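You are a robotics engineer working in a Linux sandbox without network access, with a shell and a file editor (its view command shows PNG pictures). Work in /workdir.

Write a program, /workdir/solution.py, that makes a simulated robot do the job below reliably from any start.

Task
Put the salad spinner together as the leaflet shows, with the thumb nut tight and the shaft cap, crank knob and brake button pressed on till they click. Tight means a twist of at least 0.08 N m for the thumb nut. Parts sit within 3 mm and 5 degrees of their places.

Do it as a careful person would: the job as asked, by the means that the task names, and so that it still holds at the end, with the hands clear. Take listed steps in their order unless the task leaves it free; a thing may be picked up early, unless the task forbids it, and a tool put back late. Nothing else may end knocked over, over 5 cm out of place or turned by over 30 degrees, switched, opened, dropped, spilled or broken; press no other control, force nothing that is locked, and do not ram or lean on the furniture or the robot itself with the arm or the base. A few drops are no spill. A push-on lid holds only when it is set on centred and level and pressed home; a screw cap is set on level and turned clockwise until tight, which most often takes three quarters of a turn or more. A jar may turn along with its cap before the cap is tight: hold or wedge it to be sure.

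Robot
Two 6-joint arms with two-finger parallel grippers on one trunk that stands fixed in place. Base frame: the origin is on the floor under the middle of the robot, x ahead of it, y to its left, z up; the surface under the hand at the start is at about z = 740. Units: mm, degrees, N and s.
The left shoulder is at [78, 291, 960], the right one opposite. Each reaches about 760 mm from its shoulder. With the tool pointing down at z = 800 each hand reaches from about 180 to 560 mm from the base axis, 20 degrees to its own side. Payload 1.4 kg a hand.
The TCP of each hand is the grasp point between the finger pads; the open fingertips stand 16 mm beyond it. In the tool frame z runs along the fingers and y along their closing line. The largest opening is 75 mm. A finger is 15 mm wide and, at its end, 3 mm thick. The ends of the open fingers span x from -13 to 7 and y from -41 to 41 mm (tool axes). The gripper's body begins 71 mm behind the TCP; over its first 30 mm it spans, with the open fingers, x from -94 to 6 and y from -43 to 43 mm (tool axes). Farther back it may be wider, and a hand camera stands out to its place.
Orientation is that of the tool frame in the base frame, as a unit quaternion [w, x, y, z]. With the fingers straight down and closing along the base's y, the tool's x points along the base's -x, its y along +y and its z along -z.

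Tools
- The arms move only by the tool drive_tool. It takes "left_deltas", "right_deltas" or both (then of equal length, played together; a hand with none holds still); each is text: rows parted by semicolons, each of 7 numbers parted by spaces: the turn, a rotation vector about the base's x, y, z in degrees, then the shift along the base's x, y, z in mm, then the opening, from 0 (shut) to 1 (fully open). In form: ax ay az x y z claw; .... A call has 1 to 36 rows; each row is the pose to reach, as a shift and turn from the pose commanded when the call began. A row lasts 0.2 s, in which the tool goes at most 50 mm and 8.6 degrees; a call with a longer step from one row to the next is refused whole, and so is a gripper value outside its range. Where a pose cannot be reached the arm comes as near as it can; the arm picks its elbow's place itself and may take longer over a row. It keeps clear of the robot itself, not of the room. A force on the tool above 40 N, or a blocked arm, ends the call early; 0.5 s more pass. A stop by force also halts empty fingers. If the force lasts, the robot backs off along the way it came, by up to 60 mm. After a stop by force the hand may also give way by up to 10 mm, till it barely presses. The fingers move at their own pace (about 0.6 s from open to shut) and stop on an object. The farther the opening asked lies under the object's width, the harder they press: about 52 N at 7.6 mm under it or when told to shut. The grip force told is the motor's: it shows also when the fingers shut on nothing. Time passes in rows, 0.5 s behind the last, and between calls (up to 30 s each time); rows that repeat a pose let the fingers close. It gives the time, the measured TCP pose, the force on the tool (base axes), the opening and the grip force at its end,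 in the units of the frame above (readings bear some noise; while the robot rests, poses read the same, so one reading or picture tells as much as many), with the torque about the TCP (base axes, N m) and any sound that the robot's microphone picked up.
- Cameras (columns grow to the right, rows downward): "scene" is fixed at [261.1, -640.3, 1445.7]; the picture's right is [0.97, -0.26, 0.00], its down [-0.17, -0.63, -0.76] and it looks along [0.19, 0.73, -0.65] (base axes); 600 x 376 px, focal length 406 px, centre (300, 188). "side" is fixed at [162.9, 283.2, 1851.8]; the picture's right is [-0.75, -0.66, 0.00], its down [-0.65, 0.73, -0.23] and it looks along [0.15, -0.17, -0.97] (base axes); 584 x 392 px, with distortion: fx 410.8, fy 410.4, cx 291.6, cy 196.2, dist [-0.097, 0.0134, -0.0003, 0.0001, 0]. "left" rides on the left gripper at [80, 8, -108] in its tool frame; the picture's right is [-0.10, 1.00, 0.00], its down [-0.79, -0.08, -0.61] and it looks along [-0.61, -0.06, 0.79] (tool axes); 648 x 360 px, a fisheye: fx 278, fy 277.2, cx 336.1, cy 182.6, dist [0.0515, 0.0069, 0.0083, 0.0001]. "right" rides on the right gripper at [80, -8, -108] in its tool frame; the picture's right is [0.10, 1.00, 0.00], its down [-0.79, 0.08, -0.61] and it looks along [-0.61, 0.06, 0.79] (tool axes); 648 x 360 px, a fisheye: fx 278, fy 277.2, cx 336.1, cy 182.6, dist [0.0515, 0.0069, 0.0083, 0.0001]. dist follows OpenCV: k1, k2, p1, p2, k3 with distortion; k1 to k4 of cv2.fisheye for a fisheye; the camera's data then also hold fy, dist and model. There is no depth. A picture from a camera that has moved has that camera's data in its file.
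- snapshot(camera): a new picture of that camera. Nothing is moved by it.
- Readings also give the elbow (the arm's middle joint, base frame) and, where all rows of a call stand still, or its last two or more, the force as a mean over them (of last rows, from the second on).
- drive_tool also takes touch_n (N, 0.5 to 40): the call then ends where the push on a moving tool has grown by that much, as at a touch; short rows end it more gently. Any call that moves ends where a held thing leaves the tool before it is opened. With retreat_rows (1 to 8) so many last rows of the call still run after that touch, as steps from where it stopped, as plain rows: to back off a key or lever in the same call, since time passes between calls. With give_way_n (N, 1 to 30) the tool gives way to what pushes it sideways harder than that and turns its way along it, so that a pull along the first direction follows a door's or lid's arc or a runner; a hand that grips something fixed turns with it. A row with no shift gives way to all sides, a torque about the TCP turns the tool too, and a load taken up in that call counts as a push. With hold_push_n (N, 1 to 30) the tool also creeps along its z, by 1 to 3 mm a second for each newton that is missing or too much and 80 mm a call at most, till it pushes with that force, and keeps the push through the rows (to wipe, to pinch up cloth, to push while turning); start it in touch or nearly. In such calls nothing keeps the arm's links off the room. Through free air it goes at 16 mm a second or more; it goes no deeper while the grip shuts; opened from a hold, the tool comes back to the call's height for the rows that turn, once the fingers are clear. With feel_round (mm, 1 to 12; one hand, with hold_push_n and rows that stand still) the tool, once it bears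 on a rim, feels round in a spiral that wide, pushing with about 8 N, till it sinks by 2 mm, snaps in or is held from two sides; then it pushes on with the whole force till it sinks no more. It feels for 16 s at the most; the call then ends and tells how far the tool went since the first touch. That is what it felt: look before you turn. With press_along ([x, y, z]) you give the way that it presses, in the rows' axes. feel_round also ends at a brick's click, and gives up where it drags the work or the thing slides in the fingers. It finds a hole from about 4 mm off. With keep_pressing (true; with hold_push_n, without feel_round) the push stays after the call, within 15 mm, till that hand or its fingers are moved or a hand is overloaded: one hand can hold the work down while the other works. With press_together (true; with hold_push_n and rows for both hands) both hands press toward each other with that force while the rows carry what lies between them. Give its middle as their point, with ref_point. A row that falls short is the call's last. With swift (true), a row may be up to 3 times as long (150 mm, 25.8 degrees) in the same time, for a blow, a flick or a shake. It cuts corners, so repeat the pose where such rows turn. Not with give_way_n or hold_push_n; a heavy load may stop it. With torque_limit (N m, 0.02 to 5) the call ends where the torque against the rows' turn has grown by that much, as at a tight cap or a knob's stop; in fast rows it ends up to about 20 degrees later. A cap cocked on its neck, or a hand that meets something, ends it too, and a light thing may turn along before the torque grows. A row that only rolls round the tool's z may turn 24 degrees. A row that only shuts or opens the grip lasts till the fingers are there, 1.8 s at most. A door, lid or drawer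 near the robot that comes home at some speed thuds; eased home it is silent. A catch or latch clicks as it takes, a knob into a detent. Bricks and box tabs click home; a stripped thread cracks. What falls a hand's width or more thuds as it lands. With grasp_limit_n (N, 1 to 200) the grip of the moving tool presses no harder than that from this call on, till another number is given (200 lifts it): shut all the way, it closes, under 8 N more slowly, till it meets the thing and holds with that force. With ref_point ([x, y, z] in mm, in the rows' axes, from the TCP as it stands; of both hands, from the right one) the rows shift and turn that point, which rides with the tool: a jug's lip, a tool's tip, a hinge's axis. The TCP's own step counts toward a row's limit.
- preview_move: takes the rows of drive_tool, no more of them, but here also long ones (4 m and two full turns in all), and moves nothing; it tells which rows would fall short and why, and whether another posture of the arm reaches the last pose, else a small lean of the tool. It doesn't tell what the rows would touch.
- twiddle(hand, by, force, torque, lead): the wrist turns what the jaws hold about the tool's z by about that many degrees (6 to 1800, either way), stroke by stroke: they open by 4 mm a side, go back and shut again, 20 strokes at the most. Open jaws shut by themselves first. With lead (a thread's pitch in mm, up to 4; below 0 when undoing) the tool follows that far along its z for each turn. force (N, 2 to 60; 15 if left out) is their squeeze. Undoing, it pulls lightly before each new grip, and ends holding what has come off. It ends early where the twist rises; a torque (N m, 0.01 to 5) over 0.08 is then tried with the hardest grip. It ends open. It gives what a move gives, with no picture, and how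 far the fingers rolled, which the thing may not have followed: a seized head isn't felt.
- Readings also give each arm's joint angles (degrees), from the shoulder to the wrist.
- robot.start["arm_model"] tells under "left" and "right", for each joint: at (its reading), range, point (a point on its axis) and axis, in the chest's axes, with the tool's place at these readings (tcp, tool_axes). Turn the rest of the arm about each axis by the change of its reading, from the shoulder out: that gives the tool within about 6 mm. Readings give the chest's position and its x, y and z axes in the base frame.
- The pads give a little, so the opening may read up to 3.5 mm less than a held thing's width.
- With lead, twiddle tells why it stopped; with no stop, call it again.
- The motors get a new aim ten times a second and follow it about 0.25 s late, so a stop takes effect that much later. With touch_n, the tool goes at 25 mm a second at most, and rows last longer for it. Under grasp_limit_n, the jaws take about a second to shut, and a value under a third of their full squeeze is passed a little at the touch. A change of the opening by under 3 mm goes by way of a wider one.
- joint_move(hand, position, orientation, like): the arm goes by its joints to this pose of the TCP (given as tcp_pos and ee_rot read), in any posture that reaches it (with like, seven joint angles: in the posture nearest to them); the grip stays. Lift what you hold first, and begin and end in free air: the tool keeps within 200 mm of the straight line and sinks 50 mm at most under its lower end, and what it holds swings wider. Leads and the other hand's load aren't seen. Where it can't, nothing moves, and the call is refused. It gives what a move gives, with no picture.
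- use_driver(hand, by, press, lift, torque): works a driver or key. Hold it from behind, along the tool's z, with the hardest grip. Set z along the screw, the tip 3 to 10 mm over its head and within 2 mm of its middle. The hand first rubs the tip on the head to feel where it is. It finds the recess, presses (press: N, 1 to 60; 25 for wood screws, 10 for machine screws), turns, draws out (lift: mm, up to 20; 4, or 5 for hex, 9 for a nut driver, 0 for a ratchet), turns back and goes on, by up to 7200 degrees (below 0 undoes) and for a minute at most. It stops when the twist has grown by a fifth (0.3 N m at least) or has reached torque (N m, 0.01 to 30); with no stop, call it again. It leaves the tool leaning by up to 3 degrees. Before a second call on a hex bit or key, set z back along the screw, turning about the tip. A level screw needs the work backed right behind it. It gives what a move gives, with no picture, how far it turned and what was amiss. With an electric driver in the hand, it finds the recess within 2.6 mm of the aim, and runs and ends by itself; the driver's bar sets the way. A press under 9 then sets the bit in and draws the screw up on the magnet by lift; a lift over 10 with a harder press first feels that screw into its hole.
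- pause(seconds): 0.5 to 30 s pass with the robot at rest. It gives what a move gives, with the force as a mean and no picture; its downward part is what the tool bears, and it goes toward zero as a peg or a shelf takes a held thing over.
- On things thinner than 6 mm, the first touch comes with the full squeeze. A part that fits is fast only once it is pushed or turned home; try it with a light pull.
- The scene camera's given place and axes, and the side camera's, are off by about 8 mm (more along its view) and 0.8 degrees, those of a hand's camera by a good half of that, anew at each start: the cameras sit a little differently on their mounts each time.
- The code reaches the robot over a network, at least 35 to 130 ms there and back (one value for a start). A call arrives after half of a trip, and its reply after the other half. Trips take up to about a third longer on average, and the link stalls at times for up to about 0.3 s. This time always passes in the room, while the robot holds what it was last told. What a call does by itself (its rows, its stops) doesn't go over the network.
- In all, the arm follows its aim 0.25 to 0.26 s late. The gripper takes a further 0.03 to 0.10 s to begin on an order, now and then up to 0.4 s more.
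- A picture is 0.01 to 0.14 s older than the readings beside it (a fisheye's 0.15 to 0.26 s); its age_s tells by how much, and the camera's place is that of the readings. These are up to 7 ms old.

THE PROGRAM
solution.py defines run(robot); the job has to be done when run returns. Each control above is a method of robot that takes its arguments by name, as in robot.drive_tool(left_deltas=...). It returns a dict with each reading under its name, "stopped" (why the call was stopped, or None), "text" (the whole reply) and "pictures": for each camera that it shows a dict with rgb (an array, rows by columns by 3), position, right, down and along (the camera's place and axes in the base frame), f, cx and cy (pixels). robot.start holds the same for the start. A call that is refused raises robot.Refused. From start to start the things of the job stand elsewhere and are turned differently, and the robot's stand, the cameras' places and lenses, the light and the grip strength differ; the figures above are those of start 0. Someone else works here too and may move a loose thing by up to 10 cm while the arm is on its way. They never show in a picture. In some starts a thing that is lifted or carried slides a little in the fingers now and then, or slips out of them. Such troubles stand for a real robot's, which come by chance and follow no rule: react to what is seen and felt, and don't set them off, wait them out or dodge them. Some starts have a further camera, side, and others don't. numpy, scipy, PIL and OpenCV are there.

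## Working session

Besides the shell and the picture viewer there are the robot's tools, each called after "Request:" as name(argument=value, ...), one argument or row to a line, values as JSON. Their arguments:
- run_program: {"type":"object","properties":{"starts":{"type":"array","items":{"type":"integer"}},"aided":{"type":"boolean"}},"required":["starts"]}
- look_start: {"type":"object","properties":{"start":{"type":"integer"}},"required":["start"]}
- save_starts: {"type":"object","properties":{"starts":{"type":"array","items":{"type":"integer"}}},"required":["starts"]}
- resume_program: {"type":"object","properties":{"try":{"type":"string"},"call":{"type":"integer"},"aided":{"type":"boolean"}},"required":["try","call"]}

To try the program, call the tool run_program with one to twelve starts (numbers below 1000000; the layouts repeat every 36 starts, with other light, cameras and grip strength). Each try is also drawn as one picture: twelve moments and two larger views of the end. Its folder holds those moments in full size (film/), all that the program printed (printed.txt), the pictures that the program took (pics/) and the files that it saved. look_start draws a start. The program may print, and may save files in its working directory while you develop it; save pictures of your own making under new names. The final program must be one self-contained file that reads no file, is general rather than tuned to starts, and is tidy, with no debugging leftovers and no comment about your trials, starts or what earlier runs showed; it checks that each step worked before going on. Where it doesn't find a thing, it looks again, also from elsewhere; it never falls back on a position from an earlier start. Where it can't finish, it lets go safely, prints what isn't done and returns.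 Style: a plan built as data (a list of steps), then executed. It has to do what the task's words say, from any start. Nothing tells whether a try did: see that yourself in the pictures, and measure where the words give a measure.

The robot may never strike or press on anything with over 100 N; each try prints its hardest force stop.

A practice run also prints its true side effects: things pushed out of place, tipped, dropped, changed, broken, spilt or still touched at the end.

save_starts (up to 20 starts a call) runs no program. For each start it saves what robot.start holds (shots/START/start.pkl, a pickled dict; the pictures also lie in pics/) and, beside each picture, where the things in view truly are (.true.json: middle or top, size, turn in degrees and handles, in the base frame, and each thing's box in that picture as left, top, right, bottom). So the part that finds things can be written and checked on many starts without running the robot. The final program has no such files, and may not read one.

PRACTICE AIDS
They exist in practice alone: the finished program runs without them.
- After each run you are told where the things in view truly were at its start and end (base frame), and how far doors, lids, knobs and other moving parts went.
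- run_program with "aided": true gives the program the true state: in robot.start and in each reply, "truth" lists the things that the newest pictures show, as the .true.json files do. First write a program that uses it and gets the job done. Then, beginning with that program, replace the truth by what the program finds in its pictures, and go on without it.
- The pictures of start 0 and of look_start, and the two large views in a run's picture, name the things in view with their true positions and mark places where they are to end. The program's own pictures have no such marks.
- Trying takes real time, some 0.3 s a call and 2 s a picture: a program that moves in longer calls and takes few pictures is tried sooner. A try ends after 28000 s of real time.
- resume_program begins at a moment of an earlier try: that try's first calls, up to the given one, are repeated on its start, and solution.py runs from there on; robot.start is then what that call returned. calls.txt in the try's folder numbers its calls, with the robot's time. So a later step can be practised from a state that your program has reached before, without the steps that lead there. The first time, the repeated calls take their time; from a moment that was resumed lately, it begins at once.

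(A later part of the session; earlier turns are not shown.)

```bash
cd /workdir; cat tmp/dryall.txt | tail -50; wc -l src/*.py; cat mk.sh
```

```text
    78 src/base0.py
    11 src/cal0.py
   146 src/dev.py
    31 src/e1.py
    20 src/e10.py
    21 src/e11.py
    25 src/e12.py
    22 src/e13.py
    40 src/e14.py
    34 src/e2.py
    30 src/e3.py
    79 src/e4.py
    19 src/e5.py
    21 src/e6.py
    14 src/e7.py
    16 src/e8.py
    24 src/e9.py
   185 src/p1_geom.py
   203 src/p2_shapes.py
   311 src/p3_vision.py
   377 src/p4_world.py
   198 src/p5_arms.py
   335 src/p6_plan.py
   687 src/p7_task.py
    33 src/vis0.py
  2960 total
#!/bin/bash
# ./mk.sh final | ./mk.sh "python lines"
cd /workdir
if [ "$1" = final ]; then cat src/p*.py > solution.py; else cat src/p*.py src/dev.py > solution.py; echo "$1" >> solution.py; fi
python3 -m py_compile solution.py && wc -l solution.py
```

```bash
cd /workdir; cat src/p7*.py
```

```text
# ---------------------------------------------------------------- the job

@dataclass(frozen=True)
class Step:
    """A part goes to a seat on its host. It first touches entry mm above that and waits at hover mm."""
    part: str
    host: str
    seat: tuple
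    entry: float
    hover: float
    finish: str

    @property
    def distance(self):
        """From how far to look at it."""
        return 260 if self.part in LARGE else 200


PLAN = [
    Step('basket', 'bowl', (0, 0, 8.4), 12, 45, 'set'),
    Step('disc', 'bowl', (0, 0, 77), 7, 28, 'set'),
    Step('lid', 'bowl', (0, 0, 87), 8, 42, 'set'),
    Step('gear', 'disc', (0, 0, 21.5), 20.5, 28, 'key'),
    Step('cap', 'disc', (0, 0, 34), 8, 16, 'click'),
    Step('wheel', 'lid', (*STUD, 12), 31, 39, 'mesh'),
    Step('nut', 'lid', (*STUD, 33), 10, 18, 'screw'),
    Step('knob', 'wheel', (*CRANK_PIN, 11), 13, 21, 'click'),
    Step('button', 'lid', (*PEG, 11.2), 8, 16, 'click'),
    Step('lid', 'bowl', (0, 0, 87), 8, 42, 'review'),
]
ATTEMPTS = 12
ON_PIN = 7  # mm; a part that is down and no farther than this from its seat cannot stand beside its pin
CLICK_FORCES, CLICK_SHARES = (14, 19, 26), (.2, .4, .6, .8, 1, 1, 1, 1, .75, .5, .3, .15, .06)
TURNING = Site((0, 0, 10), 24, 26, room=11, brush=1)
TWISTS = [(6, .2), (9, .25)]  # push and torque limit: to run the nut down, and to tighten it
PARK = (200, 500, 1000, 50, 0)
SURVEYS = [[(250, 380, 980, 10, 0), (350, 420, 980, -40, 10), (470, 260, 960, -10, 25), (380, 120, 985, 30, 8),
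            (340, 50, 980, -40, 18)],
           [(330, 480, 990, 30, 10), (400, 330, 1000, 0, 15), (260, 200, 980, -25, 0), (430, 60, 980, -20, 30)]]


def stand(side, x, y, z, yaw, pitch):
    way = 1 if side == 'left' else -1
    return pose((x, y * way, z), tool_axes(yaw * way, pitch))


class Moved(Trouble):
    """The seat has left its place."""

    def __init__(self):
        super().__init__('the seat is not where it was')


class Builder:
    """Carries out the plan."""

    def __init__(self, robot):
        self.world, readings = World(), dict(robot.start)
        self.arms = [Arm(robot, self.world, side, readings) for side in SIDES]
        self.first_pictures, self.surveys, self.taken_from = robot.start['pictures'], cycle(SURVEYS), None
        self.unsure, self.close_ups, self.tried, self.decoys = set(SMALL), {}, [], []
        self.parked, self.missed = set(), set()

    # -------- moving and looking

    def other(self, arm):
        return self.arms[arm is self.arms[0]]

    def free_arms(self):
        return [arm for arm in self.arms if not arm.held]

    def frame(self, name):
        body = self.world.bodies[name]
        return self.arms[SIDES.index(body.carrier)].tool @ body.rest if body.carrier in SIDES else self.world.frame(name)

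    def travel(self, arm, goal, opening=FULL_OPENING, alone=True):
        if alone:
            self.park(self.other(arm))
        self.parked.discard(arm)
        load = carry(self.world.bodies[arm.held].rest, SKIN[arm.held]) if arm.held else np.zeros((0, 3))
        opening = 0 if arm.held else opening
        path = Room(arm, self.other(arm)).route(goal, max(arm.width, opening), load)
        arm.opening, arm.trim = opening, np.zeros(6)
        arm.follow(path, TRAVEL_PACE)

    def park(self, arm):
        if arm not in self.parked:
            self.travel(arm, stand(arm.side, *PARK), alone=False)
            self.parked.add(arm)

    def picture(self, arm, data=None):
        data = data or arm.call('snapshot', camera=arm.side)['pictures'][arm.side]
        stances = self.world.note({a.side: Stance(a.side, a.chain, a.read, a.width) for a in self.arms})
        return Picture(data, arm.side, stances, arm.mount, self.world.gains[arm.side])

    def survey(self):
        pictures = []
        for arm, place in product(self.free_arms(), next(self.surveys)):
            self.travel(arm, stand(arm.side, *place))
            pictures.append(self.picture(arm))
        return pictures

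    def get_bearings(self):
        world, pictures = self.world, [self.picture(arm, self.first_pictures[arm.side]) for arm in self.arms]
        for _ in range(3):
            pictures += self.survey()
            before = world.belief.copy()
            try:
                fit = world.calibrate(pictures)
                break
            except Trouble:
                world.belief, world.bodies, pictures = before, {}, pictures[-10:]
        else:
            raise Trouble('the large parts were not found')
        self.unsure |= {name for name, least in zip(LARGE, (.72, .72, .55, .55)) if fit.share(name) < least}
        for name in SMALL:
            score, foot = world.search(name, pictures)[0]
            if score > .3:
                fit = world.choose(name, pictures, world.rests(name, foot)[:1], reach=6)[0]
                world.put(name, world.frame(name) @ nudge(fit.belief[name]), [3, 3, .3, .3, .3, 0])

    def glance(self, point, distance, earlier=(), elevation=55, along=0 * Z):
        """A picture of a point from the arm that gets the best view of it."""
        eyes = [self.world.sight(picture).eye for picture in earlier]
        views = [(*Room(arm).view(point, distance, elevation, eyes, along), arm) for arm in self.free_arms()]
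        cost, goal, arm = min(views, key=lambda view: view[0] + 3 * (view[2] in self.parked))
        if not np.isfinite(cost):
            raise Trouble('there is no room for a look')
        self.travel(arm, goal)
        return self.picture(arm)

    def look_twice(self, point, distance, elevation=55):
        first = self.glance(point, distance, [], elevation)
        return [first, self.glance(point, distance, [first], elevation)]

    def watch(self, arm, point, distance, ahead):
        """Brings the other arm where it sees a point from the side; returns the arms that see it."""
        watcher = self.other(arm)
        cost, goal = Room(watcher, arm, ahead=ahead).view(point, distance, 30, [carry(arm.tool, EYE)])
        if np.isfinite(cost):
            try:
                self.travel(watcher, goal, alone=False)
                return [arm, watcher]
            except Trouble:
                self.park(watcher)
        return [arm]

    def update(self, pictures, without=(), doubted=None):
        """Fits what is known to new pictures. Things that have left their places are sought nearby."""
        world = self.world
        names = [name for name in world.bodies if {*without, *self.unsure}.isdisjoint(world.hosts(name))]
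        fingers = [(arm.side, way) for arm in self.arms for way in FINGERS if not arm.held]
        guesses = [(doubted, np.r_[shift, 0, 0, 0]) for shift in ring(3, 4)] if doubted else []
        if 'lid' in names and world.root('lid') == 'bowl' and world.belief.spread('lid')[5] > 1.8:
            guesses += [('lid', np.r_[np.zeros(5), yaw]) for yaw in (-14, -7, 7, 14)]
        guesses += [guess for name in TOOTHED if name in names and world.belief.spread(name)[5] > 4
                    for guess in phases(name)]
        fit = world.fit(pictures, names + fingers, guesses=guesses)
        if fit.evidence(*names) > 60 and fit.share(*names) < .6:
            wide = world.refit(pictures, names + fingers)
            fit = wide if wide.share(*names) > fit.share(*names) + .1 else fit
        gone = [name for name in names if name in COLOUR
                and fit.refutes(world.group(name), name in LARGE, .13 if name in self.missed else .22)]
        self.missed.update(gone)
        if gone:
            fit = world.fit(pictures, [name for name in names if world.root(name) not in gone] + fingers)
        world.accept(fit)
        for name in gone:
            self.unsure.add(name)
            self.seek(self.top() if name == 'bowl' else name, pictures)
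        return fit

    def need_bowl(self):
        if 'bowl' in self.unsure:
            raise Moved

    def top(self):
        """The uppermost large part of what has been built."""
        return next(name for name in LARGE if self.world.root(name) == 'bowl')

    def seek(self, name, pictures, anywhere=False):
        """Looks for a thing round its last place, and takes note if it has moved. Tells whether it was seen."""
        world = self.world
        known = name in world.bodies
        found = world.search(name, pictures, None if anywhere or not known else world.middle(name))
        score, foot = next(((score, foot) for score, foot in found
                            if all(norm(foot - decoy) > 20 for decoy in self.decoys)), (0, None))
        if score < {'bowl': .2}.get(name, .3 if name in LARGE else .45):
            return False
        root, way = (world.root(name), norm((foot - world.middle(name))[:2])) if known else (name, np.inf)
        if way > 4 + SHAPES[name].radius / (1.8 if name == 'basket' else 2.5):
            world.put(root, pose(foot, world.frame(root)[:3, :3] if root == 'bowl' else np.eye(3)), [8, 8, .3, .2, .2, 0])
            self.unsure.add(root)
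        if way > 20 + SHAPES[name].radius / 2.5:
            self.close_ups[root] = []
        return True

    def locate(self, name):
        """Looks at a loose part, or at what has been built, from several sides until its pose is certain."""
        world, self.close_ups[name] = self.world, []
        seen = self.top() if name == 'bowl' else name
        self.unsure.add(name)
        distance, misses, recent = 240 if name in LARGE else 175, 0, []
        try:
            for _ in range(9):
                if name not in world.bodies or misses > 1:
                    pictures, misses = self.survey(), 0
                    self.update(pictures)
                    if not self.seek(seen, pictures, anywhere=True):
                        break
                picture = self.glance(world.middle(seen), 290 if misses else distance, self.close_ups[name] or recent)
                self.update([picture])
                recent = recent[-2:] + [picture]
                if not (self.seek(seen, recent) or self.seek(seen, [picture])):
                    misses += 1
                    continue
                pictures = self.close_ups[name] = self.close_ups[name][-2:] + [picture]
                if len(pictures) > 1 and self.identify(name, seen, pictures):
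                    self.unsure.discard(name)
                    return self.make_sure(name, pictures)
                misses += len(pictures) > 2
        finally:
            self.decoys = []
        raise Trouble(f'the {name} was not found')

    def make_sure(self, name, pictures):
        """Looks from further sides until the wheel's pin, or which end of a part has the hole, is plain to see."""
        world = self.world
        while world.root(name) not in self.unsure and not self.tell_ends(name, pictures) and len(pictures) < 5:
            axis = world.frame(name)[:3, 2]
            elevation = 75 if abs(axis[2]) > .5 else 40
            pictures = self.close_ups[name] = pictures + [self.glance(world.middle(name), 165, pictures, elevation, axis)]
            world.belief.loosen(name, 5 * np.eye(6)[5] * (name == 'wheel'))
            self.update(pictures[-1:])

    def identify(self, name, seen, pictures):
        """Works out how a thing lies; tells whether the pictures leave no doubt."""
        world, before = self.world, self.world.bodies[name]
        foot = world.search(seen, pictures, world.middle(seen), 40)[0][1]
        places = [foot, *(foot + ring(22, 4) if seen == 'basket' else ())]
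        if name in LARGE:
            places.append(np.r_[before.rest[:2, 3], foot[2]])
        if name == 'bowl':
            options = [(pose(place, before.rest[:3, :3]), [10, 10, .3, .2, .2, 0], 0) for place in places]
            if seen == 'lid':
                world.bodies[name] = Body(None, options[0][0])
                world.turn_to('lid', world.find_handle(pictures, world.frame('lid')))
                world.belief.loosen('lid', 8 * np.eye(6)[5])
        else:
            options = [option for place in places for option in world.rests(name, place)]
            if name == 'lid':
                options = [(world.find_handle(pictures, rest), *others) for rest, *others in options]
        fit, lead = world.choose(name, pictures, options, reach=24 if name in LARGE else 10, along={seen} - {name})
        if fit.share(seen) < (.35 if name in LARGE else .45) or (lead < .08 and len(pictures) < 3):
            world.bodies[name] = before
            self.decoys += [foot] if name in SMALL and fit.share(seen) < .3 else []
            return False
        world.accept(fit)
        return True

    def tell_ends(self, name, pictures):
        """Settles what the outline leaves open: the wheel's turn, or which end is the top. Tells whether it is plain."""
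        world = self.world
        if name == 'wheel':
            return world.find_pin(pictures) >= 3
        if name == 'gear' and world.frame(name)[:3, 2] @ [-.3, 0, 1] < 0:
            world.turn_over(name)
        return name not in HOLE or world.find_hole(name, pictures) >= .8

    # -------- taking and setting down

    def goals(self, step):
        """The poses in which a part may end, and what speaks against each."""
        yaws = np.arange(0, 360, 15) + 7
        goals = self.world.frame(step.host) @ pose(step.seat, about(Z, yaws))
        spots = {'lid': ((STUD, 1), (PEG, .3)), 'wheel': ((CRANK_PIN, .3),)}.get(step.part, ())
        costs = np.zeros(len(goals))
        if step.part == 'wheel':  # behind the nut its pin is hard to see, and beside the cap hard to get at
            costs += 2 * goals[:, 0, 0] + 12 * ramp(-goals[:, :3, 0] @ self.world.frame('lid')[:3, 0], .25, .8)
        for spot, weight in spots:
            stretch = np.min([norm((carry(goals, [[*spot, 0]])[:, 0] - arm.chain.base)[:, :2]) for arm in self.arms], 0)
            costs += weight * (np.maximum(stretch - 470, 0) / 32) ** 2
        return goals, costs - costs.min()

    def choose_move(self, step):
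        """The next move for a part, and whether it ends on the seat."""
        planner, frame = Planner(self.arms, step.part, self.tried), self.world.frame(step.part)
        goals, costs = self.goals(step)
        direct = planner.direct(frame, goals, costs, step.hover)
        if direct and direct.cost < 22:
            return direct, True
        detour = step.finish != 'review' and planner.by_way_of(frame, goals, costs, step.hover)
        if direct and (not detour or direct.cost < detour.cost + 4):
            return direct, True
        if not detour:
            raise Trouble(f'the {step.part} cannot be gripped')
        return detour, False

    def aim_anew(self, step):
        """The best way to the seat with the part as it is held."""
        last, (goals, costs) = self.tried[-1], self.goals(step)
        grasps = np.array([inverse(self.world.bodies[step.part].rest)] * len(goals))
        move = Room(last.arm).best(last.site, costs, grasps, goals, (0, step.hover), 0)
        if not move:
            raise Trouble(f'the {step.part} has to be taken another way')
< truncated lines 306-399 >
..."
        world, name = self.world, step.part
        self.update(pictures, [name])
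        self.need_bowl()
        if step.host == 'wheel':
            world.find_pin(pictures)
        world.belief.loosen(name, [.4, .4, .4, .7, .7, min(SHAPES[name].period, 2)])
        fit = world.fit(pictures, [name])
        if fit.share(name) < .47:
            body, changes = world.bodies[name], [(0, 0 * Z), *product((-12, 12, -25, 25), [0 * Z])]
            changes += product([0], (-5 * X, 5 * X, -5 * Z, 5 * Z))
            options = [(shifted(spun(body.rest, np.array(self.tried[-1].site.tip), about(Y, swing)), slide),
                        [3, 3, 3, *[5 if swing else 3] * 2, SHAPES[name].twist], .08 * bool(swing))
                       for swing, slide in changes]
            options.append((body.rest, world.belief.spread(name), -.08))
            fit = world.choose(name, pictures, options, body.carrier)[0]
        if fit.share(name) < .3:
            raise Trouble(f'the {name} does not sit in the hand as it should')
        world.accept(fit)

    def approach(self, step, move):
        """Brings the held part over its seat, higher than all that is built; returns the arms that see it."""
        world, arm = self.world, move.arm
        seated = move.goal @ inverse(world.bodies[step.part].rest)
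        top = max(carry(world.frame(name), SKIN[name])[:, 2].max() for name in world.group('bowl'))
        path = Room(arm).climb(shifted(seated, Z * step.hover), seated[2, 3] + top + 20 - move.goal[2, 3])
        self.travel(arm, arm.tool_at(path[-1]))
        point = np.r_[move.goal[:2, 3], max(move.goal[2, 3] + step.hover, BOARD_TOP + 100)]
        return self.watch(arm, point, step.distance, [path[0], arm.joints_for(shifted(seated, -15 * Z))])

    def line_up(self, step, move, eyes):
        """Brings the held part right over its seat; returns the tool's pose there."""
        arm, tolerance = move.arm, 1. if step.part in LARGE else .55
        for again in range(5):
            self.see_in_hand(step, [self.picture(eye) for eye in eyes])
            if norm((self.seat(step) - move.goal)[:2, 3]) > 16:
                raise Moved
            target = shifted(self.seat(step), Z * step.hover) @ inverse(self.world.bodies[step.part].rest)
            miss = self.beside_seat(step)
            skew = norm(turn_of(target[:3, :3] @ arm.tool[:3, :3].T))
            if again and miss < tolerance and skew < 1.5:
                break
            if not Room(arm).admits(shifted(target, np.outer((0, -step.hover), Z)), arm.held_width + RELEASE_ROOM):
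                raise Trouble(f'the {step.part} has turned in the hand')
            arm.settle(target, tolerance)
            if again and miss < 2 and skew < 3:
                break
        return target

    def has_clicked(self, step):
        return step.finish == 'click' and step.part in self.world.clicked

    def sink(self, arm, step, hover):
        """Lowers the part until it bears, turning it to and fro where it stands on a key or on teeth."""
        free = step.hover - step.entry - 2
        arm.glide(shifted(hover, -Z * free), -free)
        self.jostled()
        arm.press(3, rows=8 + round(step.entry / 3))
        for sweep in {'key': (35, -70, 70, -70), 'mesh': (6, -12, 12, -12)}.get(step.finish, ()):
            if self.above_seat(step) > 3 and self.beside_seat(step) < ON_PIN:
                arm.press(3, path=arm.swing(self.frame(step.part)[:3, 3], sweep))
        highest = step.entry - 2 if step.finish in ('click', 'screw') else 3
        down = -5 < self.above_seat(step) < highest and self.beside_seat(step) < ON_PIN
        arm.relax()
        if step.finish == 'click':
            down = self.has_clicked(step) or (down and self.click(arm, step))
        if not down:
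            arm.rise(step.hover - self.above_seat(step))
        return down

    def click(self, arm, step):
        """Presses ever harder until the part has clicked."""
        for force in CLICK_FORCES:
            arm.bear_down(force, CLICK_SHARES)
            if self.has_clicked(step) or self.beside_seat(step) > ON_PIN:
                break
        return self.has_clicked(step)

    def mount(self, step, move):
        arm, eyes = move.arm, self.approach(step, move)
        if not any(self.sink(arm, step, self.line_up(step, move, eyes)) for _ in range(3)):
            raise Trouble(f'the {step.part} does not go on')
        for _ in range(3):
            arm.set_fingers(arm.held_width + RELEASE_ROOM)
            if step.finish != 'click' or self.has_clicked(step):
                break
            arm.set_fingers(0)
            self.click(arm, step)
        self.let_go(arm, 45, step.host)
        self.check(step, [self.picture(eye) for eye in eyes], 1)

    def check(self, step, pictures, doubt):
        """Finds a part at its seat in pictures. If it sits as it should, it counts with its host from then on."""
        world, name, twist = self.world, step.part, SHAPES[step.part].twist
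        self.update(pictures, [name])
        self.need_bowl()
        seat, before = inverse(world.frame(step.host)) @ self.seat(step), world.bodies[name]
        options = [(seat @ pose(Z * lift), [*[1.6 * doubt] * 5, twist], 0) for lift in (0, THREAD_CAUGHT, step.entry)]
        fit = world.choose(name, pictures, options, step.host, reach=4 * doubt)[0]
        off = inverse(seat) @ world.bodies[name].rest @ nudge(fit.belief[name])
        if step.finish == 'click':
            seated = self.has_clicked(step) and not fit.refutes([name], False)
        else:
            seated = (fit.share(name) > .3 and norm(off[:2, 3]) < ON_PIN and tilt_of(off[:3, 2]) < 4
                      and off[2, 3] < (THREAD_CAUGHT + 1.8 if step.finish == 'screw' else 2.2))
        if seated:
            world.accept(fit)
            world.put(name, seat @ pose(off[:3, 3] * Z * (step.finish == 'screw'), about(Z, heading(off[:3, 0]))),
                      [.5, .5, .5 if step.finish == 'screw' else .12, .2, .2, twist / 5], step.host)
            self.unsure.discard(name)
        elif doubt == 1:
            world.bodies[name] = before
        else:
            world.put(name, world.frame(step.host) @ seat @ off, [1, 1, 1, 2, 2, twist / 2])
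            world.clicked.discard(name)
            if fit.share(name) > .45:
                self.unsure.discard(name)

    def look_at_seat(self, step):
        """Has a closer look where a part was last known to be at its seat."""
        world, name, seat = self.world, step.part, self.seat(step)
        if self.carrier(name) == step.host or norm((world.frame(name) - seat)[:2, 3]) < 20 + SHAPES[name].radius / 2:
            world.bodies[name] = Body(step.host, inverse(world.frame(step.host)) @ seat)
            pictures = self.close_ups[name] = self.look_twice(seat[:3, 3], step.distance)
            if name == 'lid':
                world.turn_to(name, world.find_handle(pictures, world.frame(name)))
            self.check(step, pictures, 6 if name in LARGE else 3)

    def review(self, step):
        """Looks whether the lid still lies in the rim. If not, it is a loose part again, and the disc hangs from it."""
        world = self.world
        pictures = self.look_twice(world.middle('lid'), step.distance, 35)
        self.update(pictures)
        self.need_bowl()
        bowl = world.frame('bowl')
        world.bodies['disc'] = Body('lid', inverse(world.frame('lid')) @ world.frame('disc'))
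        world.put('bowl', pose([*bowl[:2, 3], BOARD_TOP], between(bowl[:3, 2], Z) @ bowl[:3, :3]), [1, 1, .1, .1, .1, 0])
        self.unsure.add('lid')
        self.check(step, pictures, 3)
        if self.carrier('lid') is None:
            world.belief.loosen('bowl', [6, 6, 0, 0, 0, 0])
            raise Trouble('it has left the rim')

    def stroke(self, arm, sweep, push, torque):
        """Takes the nut, turns it along a sweep and lets go. Returns the turn, and whether the nut held against it."""
        world = self.world
        nut, lid = world.frame('nut')[:3, 3], world.frame('lid')
        arm.circle(shifted(sweep, nut), 0)
        if norm(arm.tool[:3, 3] - nut - sweep[0, :3, 3]) > 9:
            raise Trouble('the hand does not get to the nut')
        arm.set_fingers(0, grasp_limit_n=TURNING.force)
        if abs(arm.width - TURNING.width) > 4:
            arm.set_fingers(TURNING.width + TURNING.room)
            self.unsure.add('nut')
            raise Trouble('the fingers missed the nut')
        start = arm.tool
        stopped = arm.press(push, path=arm.swing(nut, -STROKE_STEP * (len(sweep) - 1)), torque_limit=torque)['stopped']
        change = arm.tool @ inverse(start)
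        turned = (45 - heading(change[:3, 0])) % 360 - 45
        arm.set_fingers(TURNING.width + TURNING.room)
        world.bodies['lid'].rest = world.bodies['lid'].rest @ pose(axes=about(Z, wrapped(
            heading(carry(change, nut) - lid[:3, 3]) - heading(nut - lid[:3, 3]))))
        self.jostled()
        return turned, bool(stopped) and 'blocked' not in stopped

    def tighten(self, step):
        """Screws the nut down stroke by stroke, until it has reached its seat and twice held against the twist."""
        world, name = self.world, step.part
        seat, nut = self.seat(step), world.frame(name)[:3, 3]
        _, sweep, arm = min(((*Room(arm, without=[name]).strokes(seat, TURNING), arm) for arm in self.arms),
                            key=lambda option: option[0])
        if sweep is None:
            raise Trouble('there is no room to turn the nut')
        door = arm.chain.margin(arm.joints_for(shifted(sweep, nut + 30 * Z))).argmax()
        self.travel(arm, shifted(sweep[door], nut + 24 * Z), TURNING.width + TURNING.room)
        self.update([self.picture(arm)])
        self.need_bowl()
        nut = world.frame(name)[:3, 3]
        arm.settle(shifted(sweep[door], nut + 24 * Z), 1)
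        arm.glide(shifted(sweep[door], nut), -24)
        holds, total = 0, 0
        try:
            while holds < 2:
                lid, nut = world.frame('lid'), world.frame(name)[:3, 3]
                turned, stopped = self.stroke(arm, sweep, *TWISTS[holds])
                total += max(turned, 30)
                drop = min(turned / 360 * THREAD_PITCH, max(self.above_seat(step), 0))
                world.bodies[name].rest = shifted(world.bodies[name].rest, -Z * drop)
                world.belief.loosen(name, [0, 0, .15, 0, 0, 0])
                fit = self.update([self.picture(arm)])
                dragged = wrapped(heading(lid[:3, 0]) - heading(world.frame('lid')[:3, 0]))
                self.need_bowl()
                if total > 10 * 360 or (fit.refutes([name], False) and not stopped):
                    self.unsure.add(name)
                    raise Trouble('the nut does not go down')
                holds = holds + 1 if (stopped or dragged > 4) and self.above_seat(step) < 1.3 else 0
        finally:
            arm.circle(shifted(sweep, nut if 'bowl' in self.unsure else world.frame(name)[:3, 3]), door)
            arm.rise(45)

    def recover(self):
        """Frees the hands after a mishap."""
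        for arm in self.arms:
            arm.aim = None
            if arm.held and arm.held in self.world.clicked:
                self.let_go(arm, 45)
            elif arm.held and arm.width < arm.held_width - 5:
                name, frame = arm.held, self.frame(arm.held)
                arm.held, arm.opening = None, arm.held_width + RELEASE_ROOM
                below = np.r_[frame[:2, 3], self.world.ground(frame[:3, 3], name)]
                self.world.put(name, pose(below, between(frame[:3, 2], Z) @ frame[:3, :3]), [8, 8, 1, 1, 1, 0])
                self.unsure.add(name)
                arm.rise(30)
            elif arm.held:
                if 'bowl' in self.unsure:
                    with suppress(Trouble):
                        self.locate('bowl')
                planner, frame = Planner([arm], arm.held, []), self.frame(arm.held)
                grasp, site = inverse(self.world.bodies[arm.held].rest), self.tried[-1].site
                pitch = np.degrees(np.arctan2(-grasp[2, 0], -grasp[2, 2]))
                holds = [(planner.rooms[0], site, np.zeros(1), grasp[None], np.array([pitch]))]
                move = cheapest(planner.set_down(holds, spot) for _, spot in planner.free_spots(frame, 5))
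                try:
                    self.set_down(arm, move.goal if move else shifted(self.taken_from, Z))
                except NoWay:
                    self.lower(arm)

    def carrier(self, name):
        return self.world.bodies[name].carrier if name in self.world.bodies else None

    def advance(self, step):
        """Takes a step as far as one grasp allows."""
        name = step.part
        if 'bowl' in self.unsure:
            self.locate('bowl')
        if step.host == 'wheel' and self.carrier(name) is None:
            self.make_sure('wheel', [])
        if step.finish == 'review' and self.carrier(name) == step.host and name not in self.unsure:
            self.review(step)
        if name in self.unsure and name in self.world.bodies:
            self.look_at_seat(step)
        if name in self.unsure:
            self.locate(name)
        self.need_bowl()
        if self.carrier(name) in SIDES:
            self.mount(step, self.aim_anew(step))
        elif self.carrier(name) is None:
            move, last = self.choose_move(step)
            self.take(name, move)
            if last:
                self.mount(step, move)
            else:
                self.set_down(move.arm, move.goal)
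                self.tried = []

    def carry_out(self, step):
        self.tried, self.missed, upset = [], set(), False
        for _ in range(ATTEMPTS):
            try:
                if upset:
                    self.recover()
                upset = False
                self.advance(step)
                if self.carrier(step.part) == step.host and step.part not in self.unsure:
                    return self.tighten(step) if step.finish == 'screw' else None
            except Trouble as trouble:
                upset = upset or not isinstance(trouble, Moved)
                print(f'{step.part}: {trouble}')
        raise Trouble(f'the {step.part} could not be brought home')

    def clear_hands(self):
        for action in (self.recover, *(partial(act, arm) for act in (self.lower, self.park) for arm in self.arms)):
            try:
                action()
            except Trouble as trouble:
                print(f'While clearing the hands: {trouble}')


def run(robot):
    builder, left = Builder(robot), list(PLAN)
    try:
        builder.get_bearings()
        while left:
            builder.carry_out(left[0])
            left.pop(0)
        print('The salad spinner is put together.')
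    except (Trouble, ArithmeticError, LookupError, ValueError) as trouble:
        print(f'Stopped: {trouble}. Not done:', ', '.join(step.part for step in left))
    builder.clear_hands()
```

```bash
cd /workdir; sed -n 304,402p src/p7*.py; cat dryall.sh; pgrep -af python; ls -la tmp/dry*
```

```text
        if not move:
            raise Trouble(f'the {step.part} has to be taken another way')
        return move

    def take(self, name, move):
        world, arm, site = self.world, move.arm, move.site
        self.tried.append(move)
        planned = world.frame(name)
        skin, spot = carry(planned, SKIN[name]), carry(planned, site.point)
        lift = skin[norm((skin - spot)[:, :2]) < 45, 2].max() + 14 - spot[2]
        self.travel(arm, shifted(planned @ move.grasp, Z * lift), site.width + site.room)
        world.belief.loosen(name, [1, 1, .2, 0, 0, 0])
        picture = self.picture(arm)
        share = self.update([picture], doubted=name).share(name)
        if name not in self.unsure and name in SMALL:
            self.tell_ends(name, self.close_ups.get(name, []) + [picture])
        if {name, 'bowl'} & self.unsure:
            self.tried.pop()
        if share < .35 or name in self.unsure or norm(turn_of(world.frame(name)[:3, :3] @ planned[:3, :3].T)) > 20:
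            self.unsure.add(name)
            raise Trouble(f'the {name} does not lie as it seemed')
        self.need_bowl()
        target = world.frame(name) @ move.grasp
        if not Room(arm, without=[name]).admits(target[None], site.width + site.room, site.brush / 2):
            raise Trouble(f'there is no room for the hand at the {name}')
        arm.settle(shifted(target, Z * lift), 1.2)
        arm.glide(target, -lift)
        if norm((arm.tool - target)[:3, 3]) > 5:
            arm.rise(lift)
            raise Trouble(f'the hand does not get to the {name}')
        arm.set_fingers(0, grasp_limit_n=site.force)
        self.unsure.add(name)
        if not -4.5 < arm.width - site.width < 3:
            arm.set_fingers(site.width + site.room)
            arm.rise(lift)
            raise Trouble(f'the fingers missed the {name}')
        self.taken_from = world.frame(name)
        rest = inverse(arm.tool) @ self.taken_from
        world.put(name, shifted(rest, -Y * carry(rest, site.point)[1]),
                  [.8, .8, .8, 1.5, 1.5, min(SHAPES[name].period, 5)], arm.side)
        arm.held, arm.held_width = name, arm.width
        self.unsure.discard(name)
        arm.rise(lift + 12)

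    def let_go(self, arm, lift, host=None):
        name, frame = arm.held, self.frame(arm.held)
        arm.held = None
        self.world.put(name, inverse(self.world.frame(host)) @ frame if host else frame,
                       [2, 2, 2, 3, 3, SHAPES[name].twist / 2], host)
        self.unsure.add(name)
        if not arm.opening:
            arm.set_fingers(arm.held_width + RELEASE_ROOM)
        arm.rise(lift)

    def set_down(self, arm, goal):
        target = goal @ inverse(self.world.bodies[arm.held].rest)
        self.travel(arm, shifted(target, 24 * Z))
        arm.glide(target, -24)
        self.let_go(arm, 40)

    def lower(self, arm):
        """Sets down what the hand holds, right where it is."""
        while arm.held:
            height = arm.tool[2, 3]
            arm.press(2, rows=30)
            if height - arm.tool[2, 3] < 60:
                self.let_go(arm, 30)

    # -------- mounting

    def seat(self, step):
        """The pose on the seat that is nearest to the part's own."""
        host, axes = self.world.frame(step.host), self.frame(step.part)[:3, :3]
        seat = pose(carry(host, step.seat), between(axes[:, 2], host[:3, 2]) @ axes)
        if step.finish == 'mesh' and self.world.root(step.part) in SIDES:
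            gear, pitch = self.world.frame('gear'), SHAPES['wheel'].period
            line = heading(seat[:3, 3] - gear[:3, 3])
            phase = (line - heading(gear[:3, 0])) / SHAPES['gear'].period
            seat = seat @ pose(axes=about(Z, wrapped(line + 180 - (.5 - phase) * pitch - heading(seat[:3, 0]), pitch)))
        return seat

    def above_seat(self, step):
        return (self.frame(step.part) - self.seat(step))[2, 3]

    def beside_seat(self, step):
        return norm((self.frame(step.part) - self.seat(step))[:2, 3])

    def jostled(self):
        """Allows for what a touch may have done to the things built so far."""
        for name, spread in (('bowl', [1, 1, 0, 0, 0, 0]), ('lid', [.2, .2, .1, .1, .1, 2]),
                             ('gear', [0, 0, 0, 0, 0, 5]), ('wheel', [0, 0, 0, 0, 0, 5])):
            if name in self.world.bodies and self.world.root(name) == 'bowl':
                self.world.belief.loosen(name, spread)

    def see_in_hand(self, step, pictures):
        """Finds the held part and its host in pictures."""
        world, name = self.world, step.part
        self.update(pictures, [name])
        self.need_bowl()
cd /workdir; python3 dry.py 32 6 26 21 28 $(seq 0 5) $(seq 7 14) > tmp/dry1.txt 2>&1 & python3 dry.py $(seq 15 20) 22 23 24 25 27 29 30 31 33 34 35 > tmp/dry2.txt 2>&1; wait; cat tmp/dry1.txt tmp/dry2.txt | grep -E "FAIL|LOOP|NONE|>|\*|rror"
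-rw-r--r-- 1 agent agent   52 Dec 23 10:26 tmp/dry.txt
-rw-r--r-- 1 agent agent  578 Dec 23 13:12 tmp/dry1.txt
-rw-r--r-- 1 agent agent 2666 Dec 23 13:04 tmp/dry1_old.txt
-rw-r--r-- 1 agent agent  688 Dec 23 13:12 tmp/dry2.txt
-rw-r--r-- 1 agent agent 2348 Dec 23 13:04 tmp/dry2_old.txt
-rw-r--r-- 1 agent agent    0 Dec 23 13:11 tmp/dryall.txt
```

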